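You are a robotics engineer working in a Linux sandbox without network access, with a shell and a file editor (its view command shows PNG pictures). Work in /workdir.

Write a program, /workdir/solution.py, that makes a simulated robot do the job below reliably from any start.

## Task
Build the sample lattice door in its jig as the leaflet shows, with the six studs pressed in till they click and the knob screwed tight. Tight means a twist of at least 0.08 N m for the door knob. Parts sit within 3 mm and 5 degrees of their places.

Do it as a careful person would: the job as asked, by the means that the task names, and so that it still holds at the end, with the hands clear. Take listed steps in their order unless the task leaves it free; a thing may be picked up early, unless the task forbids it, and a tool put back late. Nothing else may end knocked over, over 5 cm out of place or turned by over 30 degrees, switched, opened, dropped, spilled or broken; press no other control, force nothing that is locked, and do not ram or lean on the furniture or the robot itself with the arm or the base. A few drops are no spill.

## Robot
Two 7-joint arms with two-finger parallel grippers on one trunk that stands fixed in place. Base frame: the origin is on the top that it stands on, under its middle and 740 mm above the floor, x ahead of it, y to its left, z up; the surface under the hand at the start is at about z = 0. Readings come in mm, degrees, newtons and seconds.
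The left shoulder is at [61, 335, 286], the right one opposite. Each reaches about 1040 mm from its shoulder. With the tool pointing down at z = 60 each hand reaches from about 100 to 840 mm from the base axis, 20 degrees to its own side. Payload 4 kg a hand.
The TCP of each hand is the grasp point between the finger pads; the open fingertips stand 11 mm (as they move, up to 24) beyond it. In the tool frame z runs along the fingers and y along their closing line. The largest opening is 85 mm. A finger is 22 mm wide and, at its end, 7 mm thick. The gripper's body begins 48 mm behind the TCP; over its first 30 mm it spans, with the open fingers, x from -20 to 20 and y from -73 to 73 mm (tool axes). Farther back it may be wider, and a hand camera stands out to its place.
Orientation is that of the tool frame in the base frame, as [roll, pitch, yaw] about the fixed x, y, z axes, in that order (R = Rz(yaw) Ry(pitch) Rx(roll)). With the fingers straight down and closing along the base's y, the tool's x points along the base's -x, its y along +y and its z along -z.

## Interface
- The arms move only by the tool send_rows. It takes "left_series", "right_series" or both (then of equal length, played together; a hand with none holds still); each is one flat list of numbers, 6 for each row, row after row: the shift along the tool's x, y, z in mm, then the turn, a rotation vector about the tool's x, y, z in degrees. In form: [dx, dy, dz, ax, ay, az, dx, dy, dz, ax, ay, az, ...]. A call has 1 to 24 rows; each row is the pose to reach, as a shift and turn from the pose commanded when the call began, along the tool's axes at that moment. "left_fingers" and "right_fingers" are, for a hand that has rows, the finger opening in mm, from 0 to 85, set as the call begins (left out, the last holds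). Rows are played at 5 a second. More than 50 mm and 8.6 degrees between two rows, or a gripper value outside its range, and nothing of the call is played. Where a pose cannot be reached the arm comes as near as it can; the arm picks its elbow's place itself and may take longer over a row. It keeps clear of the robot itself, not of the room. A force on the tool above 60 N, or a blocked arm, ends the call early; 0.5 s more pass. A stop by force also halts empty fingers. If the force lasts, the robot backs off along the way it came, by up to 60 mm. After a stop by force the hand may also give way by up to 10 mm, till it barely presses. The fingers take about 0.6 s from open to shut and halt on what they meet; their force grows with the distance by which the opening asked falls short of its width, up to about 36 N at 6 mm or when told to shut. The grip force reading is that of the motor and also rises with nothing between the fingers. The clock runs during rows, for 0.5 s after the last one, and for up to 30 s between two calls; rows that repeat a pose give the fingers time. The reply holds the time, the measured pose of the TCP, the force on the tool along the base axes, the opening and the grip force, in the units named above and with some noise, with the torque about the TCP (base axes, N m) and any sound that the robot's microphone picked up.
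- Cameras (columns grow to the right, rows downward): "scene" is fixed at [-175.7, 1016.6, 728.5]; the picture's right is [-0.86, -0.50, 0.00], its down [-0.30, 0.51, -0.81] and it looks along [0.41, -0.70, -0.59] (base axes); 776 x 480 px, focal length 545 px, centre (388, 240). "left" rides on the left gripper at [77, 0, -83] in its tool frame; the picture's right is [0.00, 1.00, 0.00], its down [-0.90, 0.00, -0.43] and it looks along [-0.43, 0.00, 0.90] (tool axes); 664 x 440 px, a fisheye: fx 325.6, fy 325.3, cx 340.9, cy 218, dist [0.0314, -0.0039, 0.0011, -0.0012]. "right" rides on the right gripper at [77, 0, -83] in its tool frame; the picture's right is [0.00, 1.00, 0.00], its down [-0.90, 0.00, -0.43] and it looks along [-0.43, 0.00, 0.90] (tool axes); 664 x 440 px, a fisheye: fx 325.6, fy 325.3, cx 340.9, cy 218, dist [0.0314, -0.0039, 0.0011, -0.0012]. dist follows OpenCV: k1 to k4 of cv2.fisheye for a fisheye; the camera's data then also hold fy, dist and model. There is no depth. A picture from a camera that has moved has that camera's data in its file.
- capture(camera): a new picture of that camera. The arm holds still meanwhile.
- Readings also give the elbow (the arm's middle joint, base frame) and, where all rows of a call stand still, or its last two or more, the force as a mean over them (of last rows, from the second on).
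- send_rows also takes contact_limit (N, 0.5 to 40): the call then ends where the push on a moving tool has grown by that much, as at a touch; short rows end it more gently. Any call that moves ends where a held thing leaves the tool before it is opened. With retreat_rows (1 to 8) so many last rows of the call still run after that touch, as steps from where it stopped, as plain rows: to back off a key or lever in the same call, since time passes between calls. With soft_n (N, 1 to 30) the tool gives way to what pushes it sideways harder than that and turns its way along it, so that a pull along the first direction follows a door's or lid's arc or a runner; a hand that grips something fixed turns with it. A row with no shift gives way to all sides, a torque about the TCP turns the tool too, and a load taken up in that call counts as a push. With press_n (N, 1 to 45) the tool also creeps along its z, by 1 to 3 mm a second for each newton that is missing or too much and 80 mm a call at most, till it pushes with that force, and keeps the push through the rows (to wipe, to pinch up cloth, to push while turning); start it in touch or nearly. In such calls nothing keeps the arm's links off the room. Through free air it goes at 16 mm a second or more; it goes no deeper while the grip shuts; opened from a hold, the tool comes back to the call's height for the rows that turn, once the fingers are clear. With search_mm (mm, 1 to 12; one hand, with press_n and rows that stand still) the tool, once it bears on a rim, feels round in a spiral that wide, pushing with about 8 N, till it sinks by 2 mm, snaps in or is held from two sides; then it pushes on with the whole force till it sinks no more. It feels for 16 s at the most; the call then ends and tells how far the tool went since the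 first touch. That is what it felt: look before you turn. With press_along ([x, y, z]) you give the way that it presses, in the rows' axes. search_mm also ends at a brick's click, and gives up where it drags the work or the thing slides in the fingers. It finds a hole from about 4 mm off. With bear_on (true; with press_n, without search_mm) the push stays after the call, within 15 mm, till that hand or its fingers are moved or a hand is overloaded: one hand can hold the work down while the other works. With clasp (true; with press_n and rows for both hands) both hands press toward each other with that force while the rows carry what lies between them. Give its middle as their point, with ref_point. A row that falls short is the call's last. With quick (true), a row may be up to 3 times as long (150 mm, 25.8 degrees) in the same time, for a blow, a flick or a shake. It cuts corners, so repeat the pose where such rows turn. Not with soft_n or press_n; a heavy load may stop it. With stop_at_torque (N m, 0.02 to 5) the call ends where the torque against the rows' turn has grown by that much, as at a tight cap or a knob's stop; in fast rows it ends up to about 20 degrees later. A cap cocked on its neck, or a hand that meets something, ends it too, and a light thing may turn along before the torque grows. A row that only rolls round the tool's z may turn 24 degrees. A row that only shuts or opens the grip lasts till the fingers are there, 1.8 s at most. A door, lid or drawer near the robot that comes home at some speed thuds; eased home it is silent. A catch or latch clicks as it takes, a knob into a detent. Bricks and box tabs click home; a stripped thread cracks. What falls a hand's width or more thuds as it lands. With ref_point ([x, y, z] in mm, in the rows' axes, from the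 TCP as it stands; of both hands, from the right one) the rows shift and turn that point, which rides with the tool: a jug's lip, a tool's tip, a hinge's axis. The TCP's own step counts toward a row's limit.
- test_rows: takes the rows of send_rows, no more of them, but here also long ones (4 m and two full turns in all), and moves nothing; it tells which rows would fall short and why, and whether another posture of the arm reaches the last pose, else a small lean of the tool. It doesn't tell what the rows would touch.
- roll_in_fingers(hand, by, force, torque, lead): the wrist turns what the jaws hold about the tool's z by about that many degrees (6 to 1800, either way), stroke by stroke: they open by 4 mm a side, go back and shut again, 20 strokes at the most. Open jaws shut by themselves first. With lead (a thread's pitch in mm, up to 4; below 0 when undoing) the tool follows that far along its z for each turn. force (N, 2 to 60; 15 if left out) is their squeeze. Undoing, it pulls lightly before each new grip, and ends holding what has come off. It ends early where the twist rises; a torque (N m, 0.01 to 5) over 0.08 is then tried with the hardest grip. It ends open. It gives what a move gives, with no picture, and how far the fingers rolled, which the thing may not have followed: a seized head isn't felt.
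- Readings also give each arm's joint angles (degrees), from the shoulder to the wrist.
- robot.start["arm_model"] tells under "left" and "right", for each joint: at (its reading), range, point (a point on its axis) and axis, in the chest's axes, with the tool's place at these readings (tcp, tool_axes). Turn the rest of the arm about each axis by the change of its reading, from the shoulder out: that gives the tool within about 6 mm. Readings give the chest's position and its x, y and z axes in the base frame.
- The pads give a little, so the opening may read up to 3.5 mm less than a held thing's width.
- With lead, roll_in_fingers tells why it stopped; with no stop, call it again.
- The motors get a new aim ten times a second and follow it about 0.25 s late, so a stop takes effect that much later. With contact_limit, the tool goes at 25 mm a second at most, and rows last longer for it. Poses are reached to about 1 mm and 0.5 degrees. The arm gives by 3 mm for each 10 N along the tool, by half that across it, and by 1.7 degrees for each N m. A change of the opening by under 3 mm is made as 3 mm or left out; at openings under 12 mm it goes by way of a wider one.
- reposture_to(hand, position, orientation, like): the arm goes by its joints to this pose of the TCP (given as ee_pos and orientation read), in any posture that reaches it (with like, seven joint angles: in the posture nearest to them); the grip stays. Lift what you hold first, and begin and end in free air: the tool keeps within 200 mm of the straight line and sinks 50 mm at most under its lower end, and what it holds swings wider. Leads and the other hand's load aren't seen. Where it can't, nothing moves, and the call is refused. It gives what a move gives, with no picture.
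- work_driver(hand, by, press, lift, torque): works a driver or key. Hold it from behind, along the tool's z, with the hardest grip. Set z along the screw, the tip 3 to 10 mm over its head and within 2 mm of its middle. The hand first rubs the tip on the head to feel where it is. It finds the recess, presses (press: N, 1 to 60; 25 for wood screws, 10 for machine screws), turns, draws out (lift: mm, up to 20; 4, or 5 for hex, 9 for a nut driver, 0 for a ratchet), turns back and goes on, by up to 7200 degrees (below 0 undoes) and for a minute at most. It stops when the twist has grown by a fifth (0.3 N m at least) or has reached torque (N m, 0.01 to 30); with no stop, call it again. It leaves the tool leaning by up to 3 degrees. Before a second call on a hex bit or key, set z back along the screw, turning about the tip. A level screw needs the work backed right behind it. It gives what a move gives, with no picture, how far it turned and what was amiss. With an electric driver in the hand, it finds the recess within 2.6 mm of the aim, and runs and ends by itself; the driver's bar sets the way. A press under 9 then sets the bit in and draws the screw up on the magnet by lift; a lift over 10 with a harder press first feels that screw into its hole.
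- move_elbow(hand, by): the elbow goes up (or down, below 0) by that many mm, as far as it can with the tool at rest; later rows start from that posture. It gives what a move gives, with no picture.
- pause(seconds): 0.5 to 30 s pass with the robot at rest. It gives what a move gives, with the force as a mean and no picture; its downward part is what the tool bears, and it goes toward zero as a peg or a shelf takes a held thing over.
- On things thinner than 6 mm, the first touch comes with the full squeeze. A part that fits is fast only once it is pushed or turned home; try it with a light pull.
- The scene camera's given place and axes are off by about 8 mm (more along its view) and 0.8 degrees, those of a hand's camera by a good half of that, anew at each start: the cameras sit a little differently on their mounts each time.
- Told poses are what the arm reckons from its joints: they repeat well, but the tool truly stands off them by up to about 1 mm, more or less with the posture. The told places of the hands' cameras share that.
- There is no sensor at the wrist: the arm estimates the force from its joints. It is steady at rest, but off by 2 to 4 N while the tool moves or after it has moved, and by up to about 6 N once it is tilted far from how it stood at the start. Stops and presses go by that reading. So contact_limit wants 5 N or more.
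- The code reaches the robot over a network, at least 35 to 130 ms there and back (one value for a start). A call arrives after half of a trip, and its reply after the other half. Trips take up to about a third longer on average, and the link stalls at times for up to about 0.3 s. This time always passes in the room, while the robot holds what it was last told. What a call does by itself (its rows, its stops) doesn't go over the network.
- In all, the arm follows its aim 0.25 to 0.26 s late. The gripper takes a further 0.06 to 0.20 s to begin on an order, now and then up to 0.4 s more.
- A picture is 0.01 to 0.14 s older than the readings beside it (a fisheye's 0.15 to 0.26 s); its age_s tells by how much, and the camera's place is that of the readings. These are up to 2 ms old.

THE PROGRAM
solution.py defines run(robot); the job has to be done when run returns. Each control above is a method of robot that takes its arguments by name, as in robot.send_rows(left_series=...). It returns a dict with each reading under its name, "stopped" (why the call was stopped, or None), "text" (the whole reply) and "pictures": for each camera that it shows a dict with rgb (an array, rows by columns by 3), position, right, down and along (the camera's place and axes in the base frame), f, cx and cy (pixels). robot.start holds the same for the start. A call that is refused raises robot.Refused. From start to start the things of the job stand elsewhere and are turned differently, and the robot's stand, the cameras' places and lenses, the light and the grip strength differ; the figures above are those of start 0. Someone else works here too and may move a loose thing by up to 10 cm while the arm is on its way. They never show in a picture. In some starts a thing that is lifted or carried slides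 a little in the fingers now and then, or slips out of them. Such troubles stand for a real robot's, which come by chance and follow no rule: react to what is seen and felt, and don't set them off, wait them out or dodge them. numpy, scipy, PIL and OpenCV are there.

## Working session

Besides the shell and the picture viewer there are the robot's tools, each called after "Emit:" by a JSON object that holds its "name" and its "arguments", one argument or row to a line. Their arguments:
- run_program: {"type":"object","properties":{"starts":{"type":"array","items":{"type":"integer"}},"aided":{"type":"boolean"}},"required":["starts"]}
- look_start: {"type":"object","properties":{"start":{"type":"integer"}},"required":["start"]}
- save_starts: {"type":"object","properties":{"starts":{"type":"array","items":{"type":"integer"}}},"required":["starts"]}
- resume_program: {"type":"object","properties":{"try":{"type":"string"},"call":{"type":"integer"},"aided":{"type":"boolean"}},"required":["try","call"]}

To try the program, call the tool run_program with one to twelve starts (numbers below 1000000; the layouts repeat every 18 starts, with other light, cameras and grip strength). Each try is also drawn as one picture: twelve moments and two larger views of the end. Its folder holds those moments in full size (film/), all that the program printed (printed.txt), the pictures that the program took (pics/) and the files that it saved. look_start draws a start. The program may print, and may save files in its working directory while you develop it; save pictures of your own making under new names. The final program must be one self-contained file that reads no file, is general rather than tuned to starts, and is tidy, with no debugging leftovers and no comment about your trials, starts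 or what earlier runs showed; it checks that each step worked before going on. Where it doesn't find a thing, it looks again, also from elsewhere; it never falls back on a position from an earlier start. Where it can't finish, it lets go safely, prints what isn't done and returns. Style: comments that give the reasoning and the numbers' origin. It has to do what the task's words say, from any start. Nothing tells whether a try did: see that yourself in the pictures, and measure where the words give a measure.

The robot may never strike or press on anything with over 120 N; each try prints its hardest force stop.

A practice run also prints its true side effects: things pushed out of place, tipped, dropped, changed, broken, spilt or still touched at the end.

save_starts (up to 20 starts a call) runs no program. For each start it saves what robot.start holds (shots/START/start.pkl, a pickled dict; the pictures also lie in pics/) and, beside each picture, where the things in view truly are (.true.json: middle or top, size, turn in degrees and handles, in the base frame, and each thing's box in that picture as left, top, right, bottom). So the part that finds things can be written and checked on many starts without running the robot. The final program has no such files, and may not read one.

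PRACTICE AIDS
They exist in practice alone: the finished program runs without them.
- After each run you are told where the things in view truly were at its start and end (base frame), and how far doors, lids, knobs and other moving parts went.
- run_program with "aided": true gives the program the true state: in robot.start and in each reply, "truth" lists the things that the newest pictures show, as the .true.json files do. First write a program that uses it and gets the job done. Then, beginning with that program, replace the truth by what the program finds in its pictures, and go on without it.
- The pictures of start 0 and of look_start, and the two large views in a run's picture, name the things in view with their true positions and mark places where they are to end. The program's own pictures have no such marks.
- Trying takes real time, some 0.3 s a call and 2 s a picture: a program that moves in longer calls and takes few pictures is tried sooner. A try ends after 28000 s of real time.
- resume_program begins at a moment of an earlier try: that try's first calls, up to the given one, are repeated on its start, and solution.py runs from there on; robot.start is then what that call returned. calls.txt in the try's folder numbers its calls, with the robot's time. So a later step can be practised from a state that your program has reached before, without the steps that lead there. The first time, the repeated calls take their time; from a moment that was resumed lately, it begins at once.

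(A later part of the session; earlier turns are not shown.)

```bash
cd /workdir; wc -l src/*.py; ls runs | tail -5; cat src/j_job.py
```

```text
    94 src/a_geometry.py
   236 src/b_shapes.py
   294 src/c_sight.py
   248 src/d_finding.py
    96 src/e_solids.py
   253 src/f_arms.py
   310 src/g_bench.py
   310 src/h_planning.py
   409 src/i_job.py
   256 src/j_job.py
  2506 total
022_start3
022_start4
022_start6
022_start8
022_start9


# ---------------------------------------------------------------------------
# The job
# ---------------------------------------------------------------------------

class Job(Handler):
    def __init__(self, robot):
        super().__init__(robot)
        self.steps = leaflet_steps()
        self.due = []  # the seats of the step under way
        self.plan = None  # the plan under way
        self.mishap = None  # what went wrong last, till the hands have recovered from it
        self.doubt = False  # whether a mishap may have put a fitted part out of its seat
        self.built = False

    def goals_for(self, seat, thing):
        """The poses in which the fingers may let go of the thing."""
        hanging = at(z=STUD_HANGS * (seat.kind == "stud")) @ inverse(thing.shape.axis) if isinstance(thing.shape, Turned) else at()
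        return [self.door @ seat.pose @ rz(turn) @ hanging for turn in seat.turns]

    def direct_options(self, seat, thing):
        return self.options(thing, self.goals_for(seat, thing), grasps_for(thing.kind, thing.roll, True))

    def choose(self, seats, things):
        """The easiest plan that brings one of the things to one of the seats, or else nearer to that; or None."""
        self.ways, choices = {}, []
        for thing in things:
            # The seat of its own kind, or else of a kind that it may turn out to be on a closer look.
            seat = min(seats, key=lambda seat: seat.kind != thing.kind)
            thing.kind = seat.kind
            if thing.overturned:
                plan = self.first_passable(self.options(thing, [thing.pose], grasps_for(thing.kind, thing.roll, False)))
                if plan:
                    return plan
            else:
                choices.append((self.direct_options(seat, thing) if seat in self.due else [], thing, seat))
        # A thing that lies on top of others goes first, for it may be in the way.
        for group in ([choice for choice in choices if (choice[1].place[2] < 3) == low] for low in (False, True)):
            for options, _, seat in sorted(group, key=lambda choice: choice[0][0][0] if choice[0] else math.inf):
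                plan = self.first_passable(options)
                if plan:
                    plan.seat = seat
                    return plan
            for _, thing, seat in group:
                plan = self.plan_by_way_of_bench(thing, self.goals_for(seat, thing))
                if plan:
                    return plan
        return None

    def make_room(self, things):
        """No arm can take any of these: make sure that this is so by a fresh look, and drag one out."""
        thing = things[0]
        self.loose.remove(thing)
        self.loose.append(thing)
        picture = self.look(thing.place, 190)
        if picture and not self.inspect(thing, picture, [thing.kind]):
            return
        takers = self.takers(thing)
        tried = all(self.setbacks[self.arms[0], grasp] for grasp in takers[:1])
        shift = self.way_out(thing) if isinstance(thing.shape, Blocks) and tried else None
        if shift is None:
            # The next try is to weigh other grasps.
            self.setbacks.update(itertools.product(self.arms, takers))
            raise Mishap(f"no arm can take a {thing.kind} to its place")
        self.drag(thing, shift)

    def parts_for(self, seats):
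        family = FAMILY_OF[seats[0].kind]
        if not any(thing.kind in family.kinds for thing in self.loose):
            self.find_lost() if self.lost else self.seek([family], self.plan.pick[:3, 3] if self.plan else self.jig.place)
        things = [thing for thing in self.loose if thing.kind in family.kinds]
        if not things:
            raise Mishap(f"no {seats[0].kind} is to be seen")
        return things

    def fit_next(self, seats, things):
        """Take one of the things to one of the seats, or to a spot on the bench from which that can be done."""
        plan = self.choose(seats, things)
        if plan:
            self.plan, things = plan, [plan.thing]
            trace("PLAN", plan.thing.kind, plan.arm.name, "seat" if plan.seat else "ROLLED" if plan.thing.overturned else "detour", plan.thing.place, plan.grasp.pose[:3, 3], plan.grasp.cost)  # DBG
            self.go(plan.arm, plan.approach, plan.wide)
            if not self.inspect(plan.thing, plan.arm.picture(), sorted({seat.kind for seat in seats})):
                return
            plan = self.choose(seats, things)
        if not plan:
            return self.make_room(things)
        self.plan = plan
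        self.go(plan.arm, plan.approach, plan.wide)
        self.pick(plan)
        if plan.thing.overturned:
            seat = next(seat for seat in seats if seat.kind == plan.thing.kind)
            return self.set_upright(self.goals_for(seat, Thing(seat.kind, plan.thing.pose)))
        if not plan.seat:
            return self.lay_down(plan)
        self.carry_over(plan)
        self.insert_stud(plan) if plan.seat.kind == "stud" else self.insert(plan)
        if not self.confirm(plan):
            self.find_lost()
            raise Mishap(f"the {plan.seat.kind} does not sit in its place")

    def confirm(self, plan):
        """Enter the plan's thing as fitted if it is felt or seen in its seat."""
        seat = plan.seat
        pose = {"stud": raised(plan.goal, -STUD_HANGS), "knob": raised(self.door @ seat.pose, THREAD)}.get(seat.kind, plan.goal)
        thing = Thing(seat.kind, pose)
        thing.handled = True
        if isinstance(thing.shape, Blocks):
            sits = self.press_home(thing)
        else:
            # A stud or knob that stands there at all is in its hole or on its pin.
            picture = plan.arm.picture()
            self.align(picture, thing)
            sits = self.misfit(thing, [picture]) < 6
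        if sits:
            seat.thing, self.lost = thing, None
            self.fitted.append(thing)
        return sits

    def unseat(self, seat):
        self.fitted.remove(seat.thing)
        self.lost, seat.thing = seat.thing, None

    def recover(self):
        """After a mishap: raise the hands clear, find what has fallen, and lay down what is still held."""
        plan, fallen = self.held, self.held and not self.holding()
        if fallen:
            plan.thing.pose = plan.arm.lately @ plan.in_hand
            self.held, self.lost = None, plan.thing
            trace("DROPPED", plan.thing.kind, plan.thing.place)  # DBG
            plan.arm.set_fingers(plan.opening)
        self.doubt |= bool(plan) and solids_of([plan.thing.moved(plan.arm.pose @ plan.in_hand)]).gap(solids_of(self.fitted), 60) < 60
        for arm in self.arms:
            lowest = hand_solids(arm.opening).along(arm.pose)
            lowest = (lowest.poses[:, 2, 3] - lowest.extents[:, 2]).min()
            if lowest < CARRY + 20:
                arm.move(raised(arm.aim, CARRY + 22 - lowest), 10)
        if fallen:
            over_seat = plan.seat and length(plan.thing.place[:2] - plan.goal[:2, 3]) < 8
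            if over_seat:
                plan.arm.set_fingers(plan.wide)
            if not (over_seat and self.confirm(plan)):
                self.find_lost()
        elif plan:
            self.put_aside(plan)

    def persist(self, done, action, tries):
        """Go on with the action till the step is done, and recover from whatever goes wrong on the way."""
        for _ in range(tries):
            try:
                if self.mishap:
                    self.recover()
                self.mishap = None
                if not done():
                    action()
                if done():
                    return
            except Exception as error:  # a refused call or a failed fit is no more a reason to give up than a slip
                print("Trying again:", error)
                trace("MISHAP", error if isinstance(error, Mishap) else traceback.format_exc())  # DBG
                self.mishap = error
                if self.plan and "left the tool" not in str(error):
                    self.setbacks[self.plan.arm, self.plan.grasp] += 1
        raise Mishap(self.mishap or "no headway is made")

    def fasten(self, seat):
        """Press a stud in or screw the knob on.  If that fails, see whether it is still there."""
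        try:
            self.press_stud(seat) if seat.kind == "stud" else self.tighten(seat)
        except Mishap:
            self.recover()
            thing, seat.failures = seat.thing, seat.failures + 1
            pictures = self.two_looks(thing.place, 190)
            # The head of a toppled stud may lie just where it should stand, so the two have to be weighed.
            fallen, quality = self.fallen_fit(pictures, thing, 25)
            standing = self.misfit(thing, pictures) < 9
            evidence = [agreement(pictures, pose, self.things[:1])[1] for pose in (thing, fallen)]
            trace("standing", standing, evidence, quality, fallen.place)  # DBG
            if pictures and (not standing or seat.kind == "stud" and evidence[1] > evidence[0] + 10):
                self.unseat(seat)
            elif seat.failures == 3:
                print(f"In doubt: a {seat.kind} stands in its place, but gave no sign of being fast")
                seat.fast = True
            raise

    def headway(self):
        return self.built + sum(1 + seat.fast for seat in itertools.chain(*self.steps) if seat.thing)

    def advance(self):
        """Go on with the leaflet's first step that is not complete."""
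        self.due = next((seats for seats in self.steps if not all(seat.thing and seat.fast for seat in seats)), [])
        empty = [seat for seat in self.due if not seat.thing]
        if (self.doubt and not self.lost) or not self.due:
            self.doubt = False
            self.built = self.check_door() and not self.due
        elif empty:
            self.fit_next(empty, self.parts_for(empty))
        else:
            self.fasten(next(seat for seat in self.due if not seat.fast))

    def clear_jig(self):
        """Studs that lie awkwardly beside the jig are moved first, while the frame is not yet in the hand's way."""
        seats = [seat for seat in itertools.chain(*self.steps) if seat.kind == "stud"]

        def awkward():
            return [thing for thing in self.loose if thing.kind == "stud"
                    and solids_of([thing]).gap(solids_of([self.jig]), 20) < 20 and not self.direct_options(seats[0], thing)]

        with contextlib.suppress(Mishap):
            self.persist(lambda: not awkward(), lambda: self.fit_next(seats, awkward()), len(awkward()) + 2)

    def check_door(self):
        """Look at the wooden parts from two sides, feel each that leaves a doubt, and give up one that is out of its seat."""
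        pictures = self.two_looks(self.door[:3, 3], 260)
        for picture in pictures:
            self.align(picture)
        # A stile under a rail, or a rail with a stud through it, can't have moved.
        held_down = sum(any(seat.thing for seat in seats) for seats in self.steps[1:3])
        for seat in reversed(list(itertools.chain(*self.steps[held_down:]))):
            thing = seat.thing
            if thing and isinstance(thing.shape, Blocks) and self.misfit(thing, pictures) > 3.5 and not self.press_home(thing):
                self.unseat(seat)
                self.find_lost()
                return False
        return True

    def build(self):
        self.persist(lambda: self.surveyed, self.first_survey, 3)
        dump(self)  # DBG
        self.clear_jig()
        while not self.built:
            # A part that falls and rolls over takes five tries to get in, and that may happen twice.
            so_far = self.headway()
            self.persist(lambda: self.headway() > so_far, self.advance, 15)

    def stand_down(self):
        """Leave nothing in the fingers, and the hands clear of the bench."""
        def park():
            for arm in self.arms * bool(self.jig):
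                self.park(arm)

        self.recover()
        self.persist(lambda: not self.jig or all(arm.parked for arm in self.arms), park, 3)


def run(robot):
    job = Job(robot)
    for part in (job.build, job.stand_down):
        try:
            part()
        except (Mishap, robot.Refused) as mishap:
            print("Stopped:", mishap)
    undone = [seat.kind + (" (not fast)" if seat.thing else "")
              for seat in itertools.chain(*job.steps) if not (seat.thing and seat.fast)]
    print("Not done: " + ", ".join(undone) if undone else "The door is built.")
```

```bash
cd /workdir; cat src/i_job.py
```

```text
# ---------------------------------------------------------------------------
# Handling the parts
# ---------------------------------------------------------------------------

class Seat:
    """A part's place in the door's frame.  depth: how far it sinks between other things on its way there."""

    def __init__(self, kind, pose, depth, turns=(0,)):
        self.kind, self.pose, self.depth, self.turns = kind, pose, depth, turns
        self.thing, self.fast, self.failures = None, kind not in ("stud", "knob"), 0


def leaflet_steps():
    """The seats, step by step as the leaflet numbers them (its step 1 is the jig itself)."""
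    either, any_way = (0, 180), range(0, 360, 15)
    return [
        [Seat("hinge stile", at(y=STILE_Y), 4), Seat("lock stile", at(y=-STILE_Y), 4)],
        [Seat(kind, flat(x, 0, 90), 10) for kind, x in zip(("kick rail", "lock rail", "head rail"), RAIL_X)],
        [Seat("stud", at(x, y, FRAME_TOP), STUD_SHANK, any_way) for y in (STILE_Y, -STILE_Y) for x in RAIL_X],
        [Seat("muntin", at(PANEL_X, 0, LAP_FLOOR), 10, either)],
        [Seat("panel", at(PANEL_X, y, LAP_FLOOR), 12, either) for y in (32.5, -32.5)],
        [Seat("long bar", at(LATTICE_X, y, LAP_FLOOR), 10, either) for y in BAR_Y],
        [Seat("short bar", flat(x, 0, 90, LAP_FLOOR), 12, either) for x in BAR_X],
        [Seat("knob", at(PIN_X, PIN_Y - STILE_Y, FRAME_TOP), PIN_TOP - FRAME_TOP, range(0, 360, 30))],
    ]


STUD_HANGS = 9.5  # a stud is let go that far over its seat, with the pads' lowest corner 2 mm over the rail
THREAD = 5.5  # the knob's thread meets the pin's that far over the stile; its pitch is 1 mm
STROKE = 120  # degrees that the wrist turns the knob in one go
TWIST = 0.2  # N m: the task asks for 0.08, and the arm reads a twist only to about 0.1


class Handler(Planner):
    # --- Looking closely

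    def inspect(self, thing, picture, kinds):
        """Measure a loose thing and its neighbours anew, for someone may have moved them.  False if it is gone."""
        self.take_stock([picture])
        if thing not in self.loose:
            return False
        for other in self.loose:
            if other is not thing and solids_of([other]).gap(solids_of([thing]), 40) < 40:
                seen, quality, _ = self.refit(other, [picture], [other.kind], [other.roll])
                if quality > SURE and seen.pose[:3, 0] @ other.pose[:3, 0] > 0:
                    other.expect(seen.pose, seen.spread)
        # Rails and stiles differ by a few pockets, each worth about 4 in evidence.  In doubt, look from more sides.
        pictures = [picture]
        for twists in ((45, 90, 0), (-90, -135, 180), (135, -45), None):
            seen, quality, lead = self.refit(thing, pictures, [thing.kind] if thing.handled else kinds, thing.rolls)
            trace("inspected", seen.kind, seen.roll, step_between(thing.pose, seen.pose), quality, lead)  # DBG
            if not twists or (quality > SURE and (lead > 6 or len(FAMILY_OF[thing.kind].kinds) * len(thing.rolls) == 1)):
                break
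            pictures += filter(None, [self.look(thing.place, 190, twists=twists)])
        if quality <= SURE:
            self.loose.remove(thing)
            self.lost = thing
            self.find_lost()
            return False
        thing.kind, thing.roll = seen.kind, seen.roll
        thing.expect(seen.pose, seen.spread)
        return True

    def refit(self, thing, pictures, kinds, rolls):
        rest = [other for other in self.things if other is not thing]
        return identify(pictures, FAMILY_OF[thing.kind], thing.pose, rest, kinds, rolls)

    def measure_held(self, plan):
        """The held thing's pose against the door, from one picture that shows them both."""
        arm, thing = plan.arm, plan.thing
        picture = arm.picture()
        thing.pose = arm.pose @ plan.in_hand
        self.align(picture, thing)
        tool = picture.told @ picture.slack.pose @ inverse(arm.camera)

        def fit(pose, leeway, spread, afresh=True):
            seen = Thing(thing.kind, pose, spread, thing.roll)
            search([picture], seen, self.fitted, leeway)
            if afresh:
                seen.expect(seen.pose, spread)
            refine([picture], [seen], [seen], self.fitted, (3, 2, 2))
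            return seen.pose, *agreement([picture], seen, self.fitted)

        # The pads fix the thing across them; along them it may have slid and tipped.  One picture tells little of a
        # shift along the line of sight, so the thing is taken to sit as before unless it clearly doesn't.
        picked = tool @ plan.as_picked
        if isinstance(thing.shape, Turned):
            across = np.abs(plan.as_picked[1, :3]) > 0.9
            spread = np.r_[np.where(np.abs(plan.goal[2, :3]) > 0.9, 1.2, 0.5), np.where(across, 1, 0.5)]
            pivot = at(*apply(plan.grasp.pose, (0, 0, fingertip(plan.grasp.width) - 6)))
            tips = [pivot @ stepped(at(), np.r_[0, 0, 0, angle * across]) @ inverse(pivot) for angle in (45, 65, 85, -70, -90)]
            steady, *others = [fit(picked, np.r_[leeway * ~across, 0, 0, 0], spread, False) for leeway in (3, 7)]
            others += [fit(picked @ tip, np.r_[7 * ~across, 9 * across], spread) for tip in tips]
            margin = 5
        else:
            steady = max((fit(pose, (1, 0.7, 0, 0, 0, 0.5), (1, 0.5, 0.7, 0.5, 0.7, 0.5)) for pose in (tool @ plan.in_hand, picked)),
                         key=lambda entry: entry[2])
            leeways = [(7, 0, 7, 0, 6, 0)] + [(20, 0, 20, 0, 17, 0)] * int(steady[1] < SURE + 0.1)
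            others, margin = [fit(steady[0], leeway, (3, 0.5, 3, 0.5, 3, 0.5)) for leeway in leeways], 3.5
        best = max(others, key=lambda entry: entry[2])
        pose, quality, _ = best if best[2] > steady[2] + margin else steady
        thing.pose = pose if quality > 0.3 else picked
        plan.in_hand = inverse(tool) @ thing.pose
        trace("in hand", step_between(plan.as_picked, plan.in_hand).round(2).tolist(), quality, best[2] - steady[2])  # DBG
        return thing.pose

    def misfit(self, thing, pictures):
        """How far the worst corner of a thing lies from where it belongs; infinite if it isn't seen near there."""
        others = [other for other in self.things if other is not thing]
        seen = Thing(thing.kind, thing.pose, (1.5, 1.5, 3, 1, 2, 1) if isinstance(thing.shape, Blocks) else (2,) * 6)
        search(pictures, seen, others, (2, 2, 4, 0, 3, 0))
        refine(pictures, [seen], [seen], others, (3, 2, 2))
        quality, error = agreement(pictures, seen, others)[0], length(seen.corners - thing.corners).max()
        trace("misfit", thing.kind, step_between(thing.pose, seen.pose).round(2).tolist(), error, quality)  # DBG
        return error if quality > SURE else math.inf

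    # --- Taking and carrying

    def pick(self, plan):
        arm, thing = plan.arm, plan.thing
        arm.arrive(plan.near_pick, 20, opening=plan.opening)
        arm.move(plan.pick, 5, contact_limit=7)
        if arm.pose[2, 3] > plan.pick[2, 3] + 2:
            raise Mishap(f"the fingers met something on their way down to the {thing.kind}")
        arm.set_fingers(0)
        gripped = abs(arm.width - plan.grasp.width) < 3.5
        # A long part that someone has pushed along its length feels the same, so it takes a look to tell.
        if gripped and isinstance(thing.shape, Blocks):
            picture = arm.picture()
            seen = Thing(thing.kind, arm.pose @ plan.in_hand, (3, 1.5, 0.7, 0.7, 0.5, 1), thing.roll)
            search([picture], seen, (), (6, 1.5, 0, 0, 0, 1))
            refine([picture], [seen], [seen], (), (3, 2, 2))
            if agreement([picture], seen, ())[0] > 0.36:
                plan.as_picked = plan.in_hand = inverse(arm.pose) @ seen.pose
            else:
                gripped = self.setbacks[arm, plan.grasp] > 1
            trace("gripped", agreement([picture], seen, ())[0], step_between(inverse(plan.grasp.pose), plan.in_hand))  # DBG
        if not gripped:
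            arm.set_fingers(max(plan.opening, arm.width + 4))
            raise Mishap(f"the fingers did not close on the {thing.kind} as they should")
        self.loose.remove(thing)
        self.held, thing.handled = plan, True
        self.carry(rows_between(arm.aim, plan.over_pick, 15))

    def holding(self):
        arm = self.held.arm
        return abs(arm.width - self.held.grasp.width) < 4.5 and "left the tool" not in arm.text

    def carry(self, rows):
        self.held.arm.glide(rows)
        self.check_hold()

    def check_hold(self):
        if not self.holding():
            raise Mishap(f"the {self.held.thing.kind} is no longer held")

    def carry_over(self, plan):
        arm = plan.arm
        # Gently, so that a part that slips out of the fingers does not tumble far.
        route = arm.way_to(plan.over_place, plan.carried, self.obstacles(arm), 28)
        if not route:
            raise Mishap(f"there is no way for the {plan.thing.kind}")
        maybe_drop(self, plan, route[0])  # DBG
        self.carry(route[0])

    def let_go(self, plan, spare):
        """Open by no more than the neighbours allow, and back away upward."""
        arm = plan.arm
        plan.thing.pose = arm.pose @ plan.in_hand
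        arm.set_fingers(plan.grasp.width + spare)
        self.held, self.lost = None, plan.thing
        arm.lift(16, 6)
        arm.lift(max(5, plan.over_place[2, 3] - arm.aim[2, 3]), 25, opening=plan.wide)

    def lay_down(self, plan):
        arm = plan.arm
        self.carry_over(plan)
        arm.move(raised(plan.place, 16), 20)
        self.check_hold()
        arm.move(raised(plan.place, -2), 3, contact_limit=5)
        self.check_hold()
        self.let_go(plan, 8)
        plan.thing.expect(plan.goal, ON_BENCH)
        self.loose.append(plan.thing)
        self.lost = None

    def put_aside(self, plan):
        aside = self.plan_to_lay_down(plan)
        if aside:
            return self.lay_down(aside)
        # With no way to a free spot, it is set down on whatever is below.
        plan.arm.move(raised(plan.arm.aim, -200), 4, contact_limit=5)
        self.let_go(plan, 8)
        self.find_lost()

    def hand_over(self, holding, taking):
        giver, taker, thing = holding.arm, taking.arm, taking.thing
        self.carry_over(holding)
        thing.pose, thing.handled = giver.pose @ self.held.in_hand @ holding.thing.shape.axis, True
        grip = thing.pose @ taking.grasp.pose
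        if not self.travel(taker, grip @ at(z=-STAND_OFF), taking.opening):
            raise Mishap(f"the other hand finds no way to the {thing.kind}")
        try:
            self.carry([giver.aim])
            taker.arrive(grip @ at(z=-25), 15, 1.2)
            taker.move(grip, 5, contact_limit=8)
            if length((taker.pose - grip)[:3, 3]) < 4:
                taker.set_fingers(0)
            if abs(taker.width - taking.grasp.width) > 3.5:
                raise Mishap(f"the other hand does not get hold of the {thing.kind}")
            self.held = taking
        finally:
            free = holding if self.held is taking else taking
            free.arm.set_fingers(free.grasp.width + SPARE)
            free.arm.move(free.arm.aim @ at(z=-STAND_OFF), 10)
            self.park(free.arm)
        self.carry([taker.aim])

    def set_upright(self, goals):
        """One hand can't turn a part about its length on the bench, so the other one takes it from it and lays it down.

        If that hand reaches no spot from which the part can go on, it gives it back.
        """
        for _ in range(2):
            plans = self.plan_to_hand_over(self.held)
            if not plans:
                break
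            trace("HAND-OVER", plans[1].pick[:3, 3], plans[1].grasp.pose[:3, 3])  # DBG
            self.hand_over(*plans)
            aside = self.plan_to_lay_down(self.held, goals)
            if aside:
                return self.lay_down(aside)
        raise Mishap(f"there is no way to lay the {self.held.thing.kind} down upright")

    # --- Fitting

    def line_up(self, plan, clear):
        """Bring the held thing that far over its goal, by sight.  Gives the tool's pose with the thing at its goal."""
        arm = plan.arm
        for _ in range(3):
            seen = self.measure_held(plan)
            if length(step_between(plan.as_picked, plan.in_hand)[3:]) > 20:
                raise Mishap(f"the {plan.thing.kind} has tipped in the fingers")
            change, there = step_between(seen, raised(plan.goal, clear)), plan.goal @ inverse(seen) @ arm.pose
            # What the arm is off its aim partly stays with it and partly changes with each move.
            aim = there @ stepped(at(), step_between(arm.pose, arm.aim) / 2)
            self.carry(rows_between(arm.aim, raised(aim, clear), 12))
            if length(change[:3]) < 1.5 and length(change[3:]) < 1:
                break
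        return aim, there[2, 3]

    def lower(self, plan, aim, level):
        """Go down till something is felt.  Gives the height that is left."""
        plan.arm.move(aim, 2.5, contact_limit=6)
        self.check_hold()
        trace("lowered", plan.arm.pose[2, 3] - level)  # DBG
        return plan.arm.pose[2, 3] - level

    def insert(self, plan):
        """Lower a wooden part into its laps or pockets, which leave it about 0.4 mm all round, or the knob on its pin."""
        arm, seat = plan.arm, plan.seat
        rests = THREAD + 1 if seat.kind == "knob" else 0
        for attempt in range(4):
            aim, level = self.line_up(plan, seat.depth + 5)
            if self.lower(plan, raised(aim, -2), level) > rests + 1:
                arm.rub(6, plan.goal[:3, 3], 1.5 + attempt / 2)
                self.check_hold()
                trace("rubbed", arm.pose[2, 3] - level)  # DBG
            if arm.pose[2, 3] < level + rests + 1.5:
                return self.let_go(plan, 10 if rests else 4.5)
            self.carry(rows_between(arm.aim, raised(arm.aim, seat.depth + 6), 6))
        raise Mishap(f"the {seat.kind} does not go into its place")

    def insert_stud(self, plan):
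        """The stud's point leads it in from 1 mm off; failing that, try round about."""
        arm = plan.arm
        # Toward and away from the camera first, for that way its place is least sure.
        for shift in ((0, 0), (0, -1), (0, 1), (1, 0), (-1, 0), (0, -2.2), (0, 2.2), (0, 0)):
            aim, level = self.line_up(plan, 12)
            # However the stud sits between them, the fingers go down to the same height.
            slid = step_between(plan.as_picked, plan.in_hand)[0]
            aim = raised(at(*plan.goal[:3, 1:3] @ shift) @ aim, slid)
            if self.lower(plan, aim, level + slid) < 2:
                # A stud that has missed may also tip over in the fingers without being felt.
                point = apply(inverse(plan.goal) @ self.measure_held(plan), (-STUD_SHANK, 0, 7))
                if math.hypot(point[1], point[2] - 7) < 5:
                    return self.let_go(plan, 10)
            self.carry(rows_between(arm.aim, raised(aim, 12), 5))
        raise Mishap("the stud does not find its hole")

    # --- Work with the shut fingertips

    def touch(self, point, over=14):
        """Bring the shut fingertips of some hand down on this point.  Gives the arm, and its pose if they were on it."""
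        options, things = [], solids_of(self.things)
        for arm, tilt, turn in itertools.product(self.arms, (0, 6, -6, 12, -12, 20, -20), range(0, 360, 30)):
            pose = at(*point) @ Grasp(0, 0, turn=turn, pitch=tilt).pose
            strain = self.strain(arm, raised(pose, 4), 0, arm.fixtures + arm.column + things, 1)
            if strain is not None:
                way = step_between(arm.pose, pose)
                options.append((strain + 1.5 * abs(tilt) + length(way[3:]) / 20 + 12 * (not self.other(arm).parked), arm, pose))
        for _, arm, pose in sorted(options, key=lambda option: option[0])[:20]:
            if self.travel(arm, raised(pose, over + 16), 0):
                arm.arrive(raised(pose, over), 20, 1.2)
                arm.move(raised(pose, -7), 3, contact_limit=5)
                trace("touched", arm.pose[2, 3] - pose[2, 3], round(math.degrees(math.acos(min(1, -pose[2, 2])))))  # DBG
                return arm, pose
        raise Mishap("no arm gets over the spot")

    def top_of(self, thing, x):
        point = apply(thing.pose, (x, 0, 0))
        return np.r_[point[:2], solids_of([thing]).tops(point[None])]

    def press_home(self, thing):
        """Feel toward both ends whether a wooden part lies as low as it should, and rub it in where it doesn't."""
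        reach, sound = 0.55 * bounds(thing.shape)[1][0], 0
        for x in (reach, -reach) * 2:
            arm, pose = self.touch(self.top_of(thing, x), 28)
            # A touch reads about 1 mm low, give or take 1.5; the shallowest seats, the stiles', are 3 mm deep.
            height = arm.pose[2, 3] - pose[2, 3]
            if 1.2 < height < 11:
                arm.rub(8, thing.place, 2)
                sound, height = 0, arm.pose[2, 3] - pose[2, 3]
                trace("rubbed", height)  # DBG
            arm.lift(30)
            sound = sound + 1 if -3.5 < height < 1.5 else 0
            if sound == 2 or not -5 < height < 11:
                break
        return sound == 2

    def drag(self, thing, shift):
        """The fingertips grip wood better than the bench does."""
        arm, _ = self.touch(self.top_of(thing, 25 * ("stile" in thing.kind)))
        arm.press(7, [arm.aim] * 3)
        arm.press(7, rows_between(arm.aim, shift @ arm.aim, 4))
        arm.lift(40, 8)
        thing.expect(shift @ thing.pose, ON_BENCH)

    def press_stud(self, seat):
        """Push the head down till it clicks; push fits take 5 to 45 N."""
        clicks = sum(arm.clicks for arm in self.arms)
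        arm, _ = self.touch(apply(self.door @ seat.pose, (0, 0, STUD_HEAD)))
        for force in (20, 32, 45, 45):
            arm.press(force, [arm.aim] * 7)
            seat.fast = sum(arm.clicks for arm in self.arms) > clicks
            if seat.fast:
                break
        trace("stud pressed", force, seat.fast, arm.pose[2, 3])  # DBG
        arm.lift(35)
        if not seat.fast:
            raise Mishap("a stud does not click")

    # --- The knob

    def reach_round(self, head):
        """Bring an open hand down round the knob's head, as nearly along the pin as an arm can be there.

        Gives the arm, its pose, and whether the hand stands upright with room to turn all the way round.
        """
        options = []
        for arm, lean, side in itertools.product(self.arms, range(8), range(0, 360, 30)):
            # The pads bear on the head 4.5 mm from their tips.
            poses = [at(*head) @ rz(side) @ ry(lean) @ rz(-turn) @ DOWN @ at(z=4.5 - fingertip(24)) for turn in range(0, 360, 15)]
            ease = min(arm.ease(poses[0]), arm.ease(raised(poses[0], -THREAD)), arm.ease(raised(poses[0], 35)))
            if ease > 1.8 and (lean or not side):
                clear = np.array([hand_solids(38).along(pose).gap(arm.fixtures + arm.column) > 0 for pose in poses])
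                free = clear.all() and not lean
                for i, pose in enumerate(poses):
                    # A stroke goes on from the pose in which the hand stands.
                    if np.roll(clear, 2 - i)[:STROKE // 15 + 5].all():
                        cost = 10 * lean + 15 * (not free) + max(0, 20 - ease) + length(step_between(arm.pose, pose)[3:]) / 60
                        options.append((cost, arm, pose, free))
        for _, arm, pose, free in sorted(options, key=lambda option: option[0])[:60]:
            for approach in self.approaches(arm, raised(pose, 35), 36):
                if -130 < approach[2][6] < (120 if free else 140 - STROKE):
                    self.go(arm, approach, 36)
                    arm.arrive(raised(pose, 20), 20)
                    arm.move(pose, 5, contact_limit=7)
                    if arm.pose[2, 3] > pose[2, 3] + 2:
                        raise Mishap("the fingers met something on their way down to the knob")
                    return arm, pose, free
        raise Mishap("no arm gets round the knob")

    def tighten(self, seat):
        """Roll the knob in the fingers till the twist rises, then feel that it has come down on the stile."""
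        arm, pose, free = self.reach_round(apply(self.door @ seat.pose, (0, 0, 19.5 + 4)))
        # A cramped or leaning hand makes single strokes, and is set back on the knob after each.
        angle = 720 if free else STROKE
        for turned in range(angle, 10 * 360, angle):
            arm.read(self.robot.roll_in_fingers(hand=arm.name, by=float(angle), force=15.0, torque=TWIST, lead=1.0))
            arm.aim, arm.opening, reason = arm.pose, arm.width, arm.text.partition("stopped:")[2]
            trace_move(arm, pose, {})  # DBG
            if reason:
                break
            if not free:
                arm.move(raised(pose, -min(4, turned / 360)))
        arm.set_fingers(36)
        arm.lift(35, 8)
        if "rose to the torque" not in reason:
            raise Mishap("the knob does not get tight")
        seat.thing.pose = self.door @ seat.pose
        arm, pose = self.touch(apply(self.door @ seat.pose, (0, 0, bounds(SHAPES["knob"])[1][2])))
        # The flat of leaning fingertips meets the dome after their corner has passed it.
        seat.fast = arm.pose[2, 3] < pose[2, 3] + 1.5 - 9 * length(pose[:2, 2])
        arm.lift(30)
        if not seat.fast:
            raise Mishap("the knob is not yet down on the stile")
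```

```bash
cd /workdir; cat src/h_planning.py
```

```text
# ---------------------------------------------------------------------------
# Choosing an arm, a grasp and a way
# ---------------------------------------------------------------------------

CARRY = 55.0  # a carried thing's underside: the pressed studs' heads are the highest things, at 44 mm
STAND_OFF, SPARE = 70.0, 16.0  # in a hand-over: how far back a hand waits, and how much wider than the part it opens

# Per kind: its width where it is taken, the fingertips' height above its underside, and the places along it
# where the pads bear on plain wood.  The tips keep above the jig's fences (stiles), the ledges (rails) and
# the frame (panels).
HOLDS = {"hinge stile": (28, 8, (0, 25, -15, 45, 65)), "lock stile": (28, 8, (0, 25, -15, 45, 65, -85)),
         "kick rail": (28, 12, (0, 20, -20, 38, -38, 65, -65)), "lock rail": (28, 12, (0, 20, -20, 38, -38, 65, -65)),
         "head rail": (28, 12, (0, 20, -20, 38, -38, 65, -65)),
         "muntin": (16, 3, (0, 14, -14, 28, -28, 42, -42)), "panel": (29.6, 10, (0, 18, -18)),
         "long bar": (10, 2.5, (0, 21, -21, 43, -43, 66, -66, 86, -86)),
         "short bar": (10, 2.5, (0, 41, -41, 58, -58)), "knob": (24, 15, (0,))}


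class Grasp:
    """The tool's pose in a thing's frame, with the lower corner of the fingertips at the given height.

    With a roll the hand comes down leaning sideways (`taking`); the closing pads then square the thing up.
    frame: the one that the other measures are given in, for a thing that lies on a slant.
    """

    def __init__(self, width, tips, x=0.0, y=0.0, turn=0.0, pitch=0.0, cost=0.0, roll=0.0, frame=at()):
        self.width, self.cost, self.up = width, cost + abs(pitch) / 2 + 2.5 * abs(roll), frame[:3, 2]
        tip = frame @ flat(x, y, turn, tips + 11 * abs(math.sin(math.radians(pitch))))
        self.pose, self.taking = (tip @ rx(lean) @ DOWN @ ry(pitch) @ at(z=-fingertip(width)) for lean in (0, roll))

    def covers(self, along, within=9, height=7):
        """Whether this point of a lying thing's axis comes to lie between the pads, that near to their middle."""
        x, _, z = apply(inverse(self.taking), (along, 0, height))
        return abs(x) < within and z < fingertip(self.width) - 1.5


def stud_grasp(way, shift, turn, pitch=0.0, roll=0.0, higher=0.0):
    """A lying stud held by its "head", "shank" or "ends", that far off the pads' middle; None if that can't hold."""
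    skew = abs((turn + 45) % 90 - 45)
    # The head is so nearly a ball that it may be taken well askew.
    width, middle, cost = {"head": (13.6 + skew / 16, 4, 0), "shank": (5.6, -14, 50), "ends": (27, -2.1, 30)}[way]
    x, y, _ = apply(flat(middle, 0, turn), (shift, 0, 0))
    tips = 1.3 + higher + (width / 2 + 10) * abs(math.sin(math.radians(roll)))
    grasp = Grasp(width, tips, x, y, turn, pitch, cost + skew + abs(shift) + 8 * higher, roll)
    holds = {"head": grasp.covers(4), "shank": grasp.covers(-7), "ends": grasp.covers(11) and grasp.covers(-15, 12.5)}[way]
    clear = hand_solids(round(width + 6)).along(grasp.taking).gap(solids(SHAPES["stud"].boxes)) > 0.8
    return grasp if holds and clear else None


@functools.lru_cache(None)
def odd_stud_grasps():
    """Many more holds, spread at random, for a stud that lies close to a wall or at the end of the reach."""
    random, grasps = np.random.default_rng(0), []
    for count in range(3000):
        skew, pitch, roll, shift = random.uniform(-1, 1, 4) * (1, 50, 10, 1) * (1, *random.integers(0, 2, 2), 1)
        turn = 180 * random.integers(2)
        grasps.append(stud_grasp("head", 12 * shift, turn + 44 * skew, pitch, roll))
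        if count % 2:
            grasps += [stud_grasp("ends", 10 * shift, turn + 90 + 28 * skew, pitch / 2),
                       stud_grasp("shank", 2 * shift, turn + 8 * skew, pitch / 4)]
        if count % 6 == 0:  # for one in a groove beside the jig's pads, which are 4 mm high
            grasps += [stud_grasp("ends", 10 * shift, turn + 90 + 20 * skew, higher=4),
                       stud_grasp("head", 10 * shift, turn + 44 * skew, higher=4)]
    return [grasp for grasp in grasps if grasp]


def lying_knob_grasps():
    """Across the head or from end to end, and as high up as the pads still reach below the widest part."""
    grasps = []
    for turn, skew, shift, tips, pitch in itertools.product(range(0, 360, 90), (0, 18, -18), (0, 4, -4, 8, -8), (3, 7, 10.5),
                                                            (0, 15, -15, 30, -30, 45, -45)):
        width, middle, height, cost = (30, -4.4, 11, 15) if turn % 180 else (24 + abs(skew) / 10, 0.6, 14, 0)
        x, y, _ = apply(flat(middle, 0, turn + skew), (shift, 0, 0))
        grasp = Grasp(width, tips, x, y, turn + skew, pitch, cost + abs(skew) + abs(shift) + tips)
        grasps += [grasp] * bool(grasp.covers(middle, 8.5, height))
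    return grasps


def rolled_grasps(kind, roll):
    """Holds on a wooden part that has rolled over, square to those of its faces that stand nearly upright."""
    grasps = []
    for face, x in itertools.product((90, 180, -90), HOLDS[kind][2]):
        slant, boxes = abs((roll - face + 180) % 360 - 180), boxes_round(rx(face), SHAPES[kind].boxes)
        sections = [boxes[(boxes[:, 0, 0] < x + half) & (boxes[:, 0, 1] > x - half), 1:] for half in (3, 13)]
        middle, whole = ((section.min((0, 2)), section.max((0, 2))) for section in sections)
        # Only where the part is the same all along the pads, with no pin or shoulder between them.
        if slant < 55 and np.allclose(middle, whole):
            (left, bottom), (right, top) = whole
            grasps += [Grasp(round(right - left, 1), bottom + part * (top - bottom), x, (left + right) / 2, turn, pitch,
                             abs(x) / 3 + 40 * part + slant / 2, frame=shape_of(kind, roll).axis @ rx(-face))
                       for part in (0.25, 0.45, 0.6) for turn in (0, 180) for pitch in (0, 20, -20, 40, -40)]
    return grasps


@functools.lru_cache(None)
def grasps_for(kind, roll, to_fit):
    """to_fit: the thing goes straight into the door, and not just to a handier spot on the bench."""
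    # A lying stud or knob is taken leaning toward its head, so that the camera is on top once it hangs
    # upright.  The pads cover the head's straight part and leave 8 mm or more of the shank free.
    if kind == "stud" and to_fit:
        return [Grasp(13.6, 1.3, x, pitch=-lean, cost=lean / 2) for x, lean in ((5.4, 18), (2.0, 30), (-0.3, 45))]
    if kind == "knob" and roll == 90:
        return [Grasp(24, 2, -3, pitch=-lean) for lean in (10, 20, 32, 45)] if to_fit else lying_knob_grasps()
    if kind == "stud":
        return list(filter(None, (stud_grasp("head", shift, turn, pitch) for shift in (0, -6, 6, -10, 10)
                                  for turn in (0, 180) for pitch in (0, 20, -20, 40, -40, 55, -55))))
    if roll and kind != "knob":
        return rolled_grasps(kind, roll)
    width, tips, places = (12, 21, (0,)) if roll else HOLDS[kind]  # a knob that stands on its head is taken by its stem
    turns = range(0, 360, 30) if kind == "knob" else (0, 180)
    leans = [(pitch, 0) for pitch in (0, 10, -10, 20, -20, 32, -32, 45, -45)] + [(0, 10), (0, -10)] * (width > 25)
    grasps = [Grasp(width, tips, x, 0, turn, pitch, abs(x) / 3, lean) for x in places for turn in turns for pitch, lean in leans]
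    if kind == "panel" and not to_fit:
        grasps += [Grasp(63.6, 8, 0, 0, turn + 90, pitch, 10, lean) for turn in turns for pitch, lean in leans]
    return grasps


class Plan:
    def __init__(self, arm, thing, grasp, opening, goal):
        self.arm, self.thing, self.grasp, self.opening, self.goal = arm, thing, grasp, opening, goal
        self.pick, self.place = thing.pose @ grasp.taking, goal @ grasp.pose
        self.near_pick = at(*thing.pose[:3, :3] @ grasp.up * 22) @ self.pick
        self.over_pick = raised(self.pick, max(25, CARRY - thing.corners[:, 2].min()))
        self.over_place = raised(self.place, max(0, CARRY - thing.moved(goal).corners[:, 2].min()))
        self.as_picked = self.in_hand = inverse(grasp.pose)
        self.carried = hand_solids(grasp.width) + solids(thing.shape.boxes, self.in_hand, 2)
        self.wide = max(50, opening)  # the fingers open wide for a look between them
        self.approach = self.seat = None


class Planner(Bench):
    def __init__(self, robot):
        super().__init__(robot)
        self.setbacks = collections.Counter()  # how often an arm has failed with a grasp
        self.ways = {}  # the approaches that have been worked out since anything last moved

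    def strain(self, arm, pose, opening, obstacles, least, up=np.array([0, 0, 1])):
        """What it costs to come down to this pose: more near a thing or a joint's limit; None if it can't be done."""
        ease = min(arm.ease(pose), arm.ease(raised(pose, 50)))
        if ease < 2.5:
            return None
        hand = hand_solids(opening).along([pose, at(*25 * up) @ pose, raised(pose, 55)])
        gap = hand.gap(obstacles, 4)
        if gap < least or hand.gap(BENCH, 2) < 0.5:
            return None
        return 4 * (4 - gap) + max(0, 12 - ease)

    def options(self, thing, goals, grasps):
        """The plans whose two ends are in reach and clear, the easiest first."""
        things = solids_of(other for other in self.things if other is not thing)
        options = []
        for arm in self.arms:
            obstacles = arm.fixtures + arm.column + things
            for grasp in grasps:
                pick = thing.pose @ grasp.taking
                # 6 mm on either side of the thing, or 3 mm where its neighbours leave no more.
                for spare in (12, 6):
                    picking = self.strain(arm, pick, grasp.width + spare, obstacles, 1, thing.pose[:3, :3] @ grasp.up)
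                    if picking is not None:
                        break
                else:
                    continue
                way = step_between(arm.pose, pick)
                picking += (grasp.cost + 2 * (12 - spare) + length(way[:3]) / 60 + length(way[3:]) / 25
                            + 12 * (not self.other(arm).parked) + 20 * self.setbacks[arm, grasp])
                for goal in goals:
                    placing = self.strain(arm, goal @ grasp.pose, grasp.width + 4, obstacles, 0.1)
                    if placing is not None:
                        turning = length(step_between(pick, goal @ grasp.pose)[3:]) / 12
                        options.append((picking + placing / 2 + turning, Plan(arm, thing, grasp, grasp.width + spare, goal)))
        return sorted(options, key=lambda option: option[0])

    def ways_to(self, plan, from_here):
        """The approaches after which the arm also gets down to the thing."""
        arm = plan.arm
        key = arm, plan.pick.tobytes(), from_here
        if key not in self.ways:
            self.ways[key] = [approach for approach in self.approaches(arm, plan.over_pick, plan.wide, from_here)
                              if arm.follow(approach[2], rows_between(plan.over_pick, plan.pick))]
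        return self.ways[key]

    def passable(self, plan, from_here):
        """Whether the arm gets there, down and up, over to the goal and down again, all within its joints' ranges."""
        arm = plan.arm
        obstacles = self.obstacles(arm, plan.thing)
        for plan.approach in self.ways_to(plan, from_here):
            over = arm.route(plan.approach[2], plan.over_pick, plan.over_place, plan.carried, obstacles)
            down = over and arm.follow(over[1], rows_between(plan.over_place, plan.place))
            if down and arm.links(down[-1]).gap(obstacles) > 0:
                return True
        return False

    def first_passable(self, options, tries=16, from_here=True):
        within_reach = (plan for _, plan in options[:6 * tries] if self.ways_to(plan, from_here))
        return next((plan for plan in itertools.islice(within_reach, tries) if self.passable(plan, from_here)), None)

    def free_spots(self, thing, near):
        """Poses on the bench where the thing would lie 30 mm clear of all else, nearest first; then those with 14 mm."""
        others = solids_of(other for other in self.things if other is not thing)
        others += MAST + self.room + self.arms[0].column + self.arms[1].column
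        spots = apply(self.jig.pose, grid_of(np.arange(-480, 541, 60), np.arange(-280, 301, 20), (0,)))
        tight = []
        for spot, yaw in itertools.product(sorted(spots, key=lambda spot: length(spot - near)), range(0, 360, 45)):
            pose = flat(*spot[:2], yaw_of(self.jig.pose) + yaw)
            x, y, _ = apply(inverse(self.jig.pose) @ pose, thing.moved(at()).corners).T
            gap = solids(thing.shape.boxes, pose).gap(others, 31) if x.min() > -515 and y.min() > -350 else 0
            if gap > 30:
                yield pose
            elif gap > 14:
                tight.append(pose)
        yield from tight

    def takers(self, thing):
        """The grasps with which some arm can lift the thing from where it lies, the best first."""
        options = self.options(thing, [thing.pose], grasps_for(thing.kind, thing.roll, False))
        if thing.kind == "stud" and (len(options) < 12 or options[0][0] > 50):
            options = sorted(options + self.options(thing, [thing.pose], odd_stud_grasps()), key=lambda option: option[0])
        return list(dict.fromkeys(plan.grasp for _, plan in options))[:30]

    def plan_by_way_of_bench(self, thing, goals):
        """A plan that lays the thing down where some arm can take it as the door needs it."""
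        takers = self.takers(thing)
        spots = self.free_spots(thing, (thing.place + goals[0][:3, 3]) / 2)
        self.loose.remove(thing)
        try:
            # The nearest few dozen spots and headings first, the easiest of them foremost; then farther ones.
            for _ in range(12 * bool(takers)):
                stops = []
                for spot in itertools.islice(spots, 48):
                    onward = self.options(thing.moved(spot), goals, grasps_for(thing.kind, thing.roll, True)[:44])
                    there = onward and self.options(thing, [spot], takers)
                    if there:
                        stops.append((there[0][0] + 2 * onward[0][0], there, onward))
                for _, there, onward in sorted(stops, key=lambda stop: stop[0])[:8]:
                    plan = self.first_passable(onward, 3, False) and self.first_passable(there, 4)
                    if plan:
                        return plan
        finally:
            self.loose.append(thing)
        return None

    def plan_to_lay_down(self, plan, goals=()):
        """A plan that takes the held thing to a free spot; with goals, to one from which it can go on to them.  Or None."""
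        arm, thing = plan.arm, plan.thing
        fixed, obstacles = arm.fixtures + arm.column + solids_of(self.things), self.obstacles(arm)
        plans = (Plan(arm, thing, plan.grasp, plan.opening, spot) for spot in self.free_spots(thing, arm.pose[:3, 3])
                 if self.strain(arm, spot @ plan.grasp.pose, plan.grasp.width + 8, fixed, 1) is not None
                 and (not goals or self.options(thing.moved(spot), goals, grasps_for(thing.kind, 0, True)[:44])))
        for aside in itertools.islice(plans, 60):
            route = arm.route(arm.joints, arm.aim, aside.over_place, aside.carried, obstacles)
            if route and arm.follow(route[1], rows_between(aside.over_place, aside.place)):
                return aside
        return None

    def meetings(self, plan, grasp):
        """Poses between the arms for the held part's upright frame, with both hands at ease; the easiest first."""
        arms, options = (plan.arm, self.other(plan.arm)), []
        # Neither hand is to point upward.  Lying level, a hand needs 130 mm to pass over the door.
        spots = grid_of((300, 380, 460, 540), (-120, 0, 120), (130, 190, 280))
        for roll, yaw in itertools.product(range(0, 360, 15), range(0, 360, 30)):
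            turn = rz(yaw) @ rx(roll)
            tools = turn @ inverse(plan.thing.shape.axis) @ plan.grasp.pose, turn @ grasp.pose
            for spot in spots if max(tool[2, 2] for tool in tools) < 0.1 else ():
                ease = min(arm.ease(at(*spot) @ tool @ at(z=-away)) for arm, tool in zip(arms, tools) for away in (0, STAND_OFF))
                if ease > 12:
                    turning = length(step_between(plan.arm.pose, tools[0])[3:])
                    options.append((spot[2] / 5 + max(0, 35 - ease) + turning / 8, at(*spot) @ turn))
        return [pose for _, pose in sorted(options, key=lambda option: option[0])]

    def plan_to_hand_over(self, plan):
        """A plan that holds the part up for the other hand, and that hand's plan to take it by its true sides; or None."""
        giver, taker, thing = plan.arm, self.other(plan.arm), plan.thing
        obstacles, back = self.obstacles(giver), inverse(thing.shape.axis)
        fixed = BENCH + MAST + self.room + giver.column + taker.column + solids_of(self.things, 7)

        def sweep(grasp):
            return hand_solids(grasp.width + SPARE).along([grasp.pose @ at(z=-away) for away in (0, 30, STAND_OFF)])

        giving = sweep(plan.grasp).along(back)
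        grasps = (grasp for grasp in sorted(grasps_for(thing.kind, 0, True), key=lambda grasp: grasp.cost)
                  if giving.gap(sweep(grasp)) > 5)
        for grasp in itertools.islice(grasps, 12):
            both = giving + sweep(grasp) + solids(SHAPES[thing.kind].boxes)
            clear = [pose for pose in self.meetings(plan, grasp) if both.along(pose).gap(fixed) > 5]
            # The easiest few are much alike, and may all fail for the same reason.
            for pose in clear[:12:3] + clear[12::1 + len(clear) // 12]:
                holding = Plan(giver, thing, plan.grasp, plan.opening, pose @ back)
                taking = Plan(taker, Thing(thing.kind, pose), grasp, grasp.width + SPARE, pose)
                route, waiting = giver.route(giver.joints, giver.aim, holding.place, plan.carried, obstacles), taking.pick @ at(z=-STAND_OFF)
                there = route and giver.links(route[1]) + plan.carried.along(holding.place)
                approach = route and next(self.approaches(taker, waiting, taking.opening, False, there), None)
                if approach and taker.follow(approach[2], rows_between(waiting, taking.pick)):
                    return holding, taking
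        return None

    def way_out(self, thing):
        """A shift along the bench that takes a hemmed-in part to where the fingers fit beside it, or None."""
        others = solids_of(other for other in self.things if other is not thing) + self.room + MAST
        body, start = solids(thing.shape.boxes), thing.pose
        allowed = np.minimum(0, body.along(start).gaps(others, 1) - 1)
        for distance, bearing in itertools.product((15, 30, 50), range(0, 360, 45)):
            shift = at(*apply(rz(yaw_of(start) + bearing), (distance, 0, 0)))
            if (body.along(rows_between(start, shift @ start, 5)).gaps(others, 1) >= allowed).all():
                thing.pose = shift @ start
                takers, thing.pose = self.takers(thing), start
                if len(takers) > 3:
                    return shift
        return None
```

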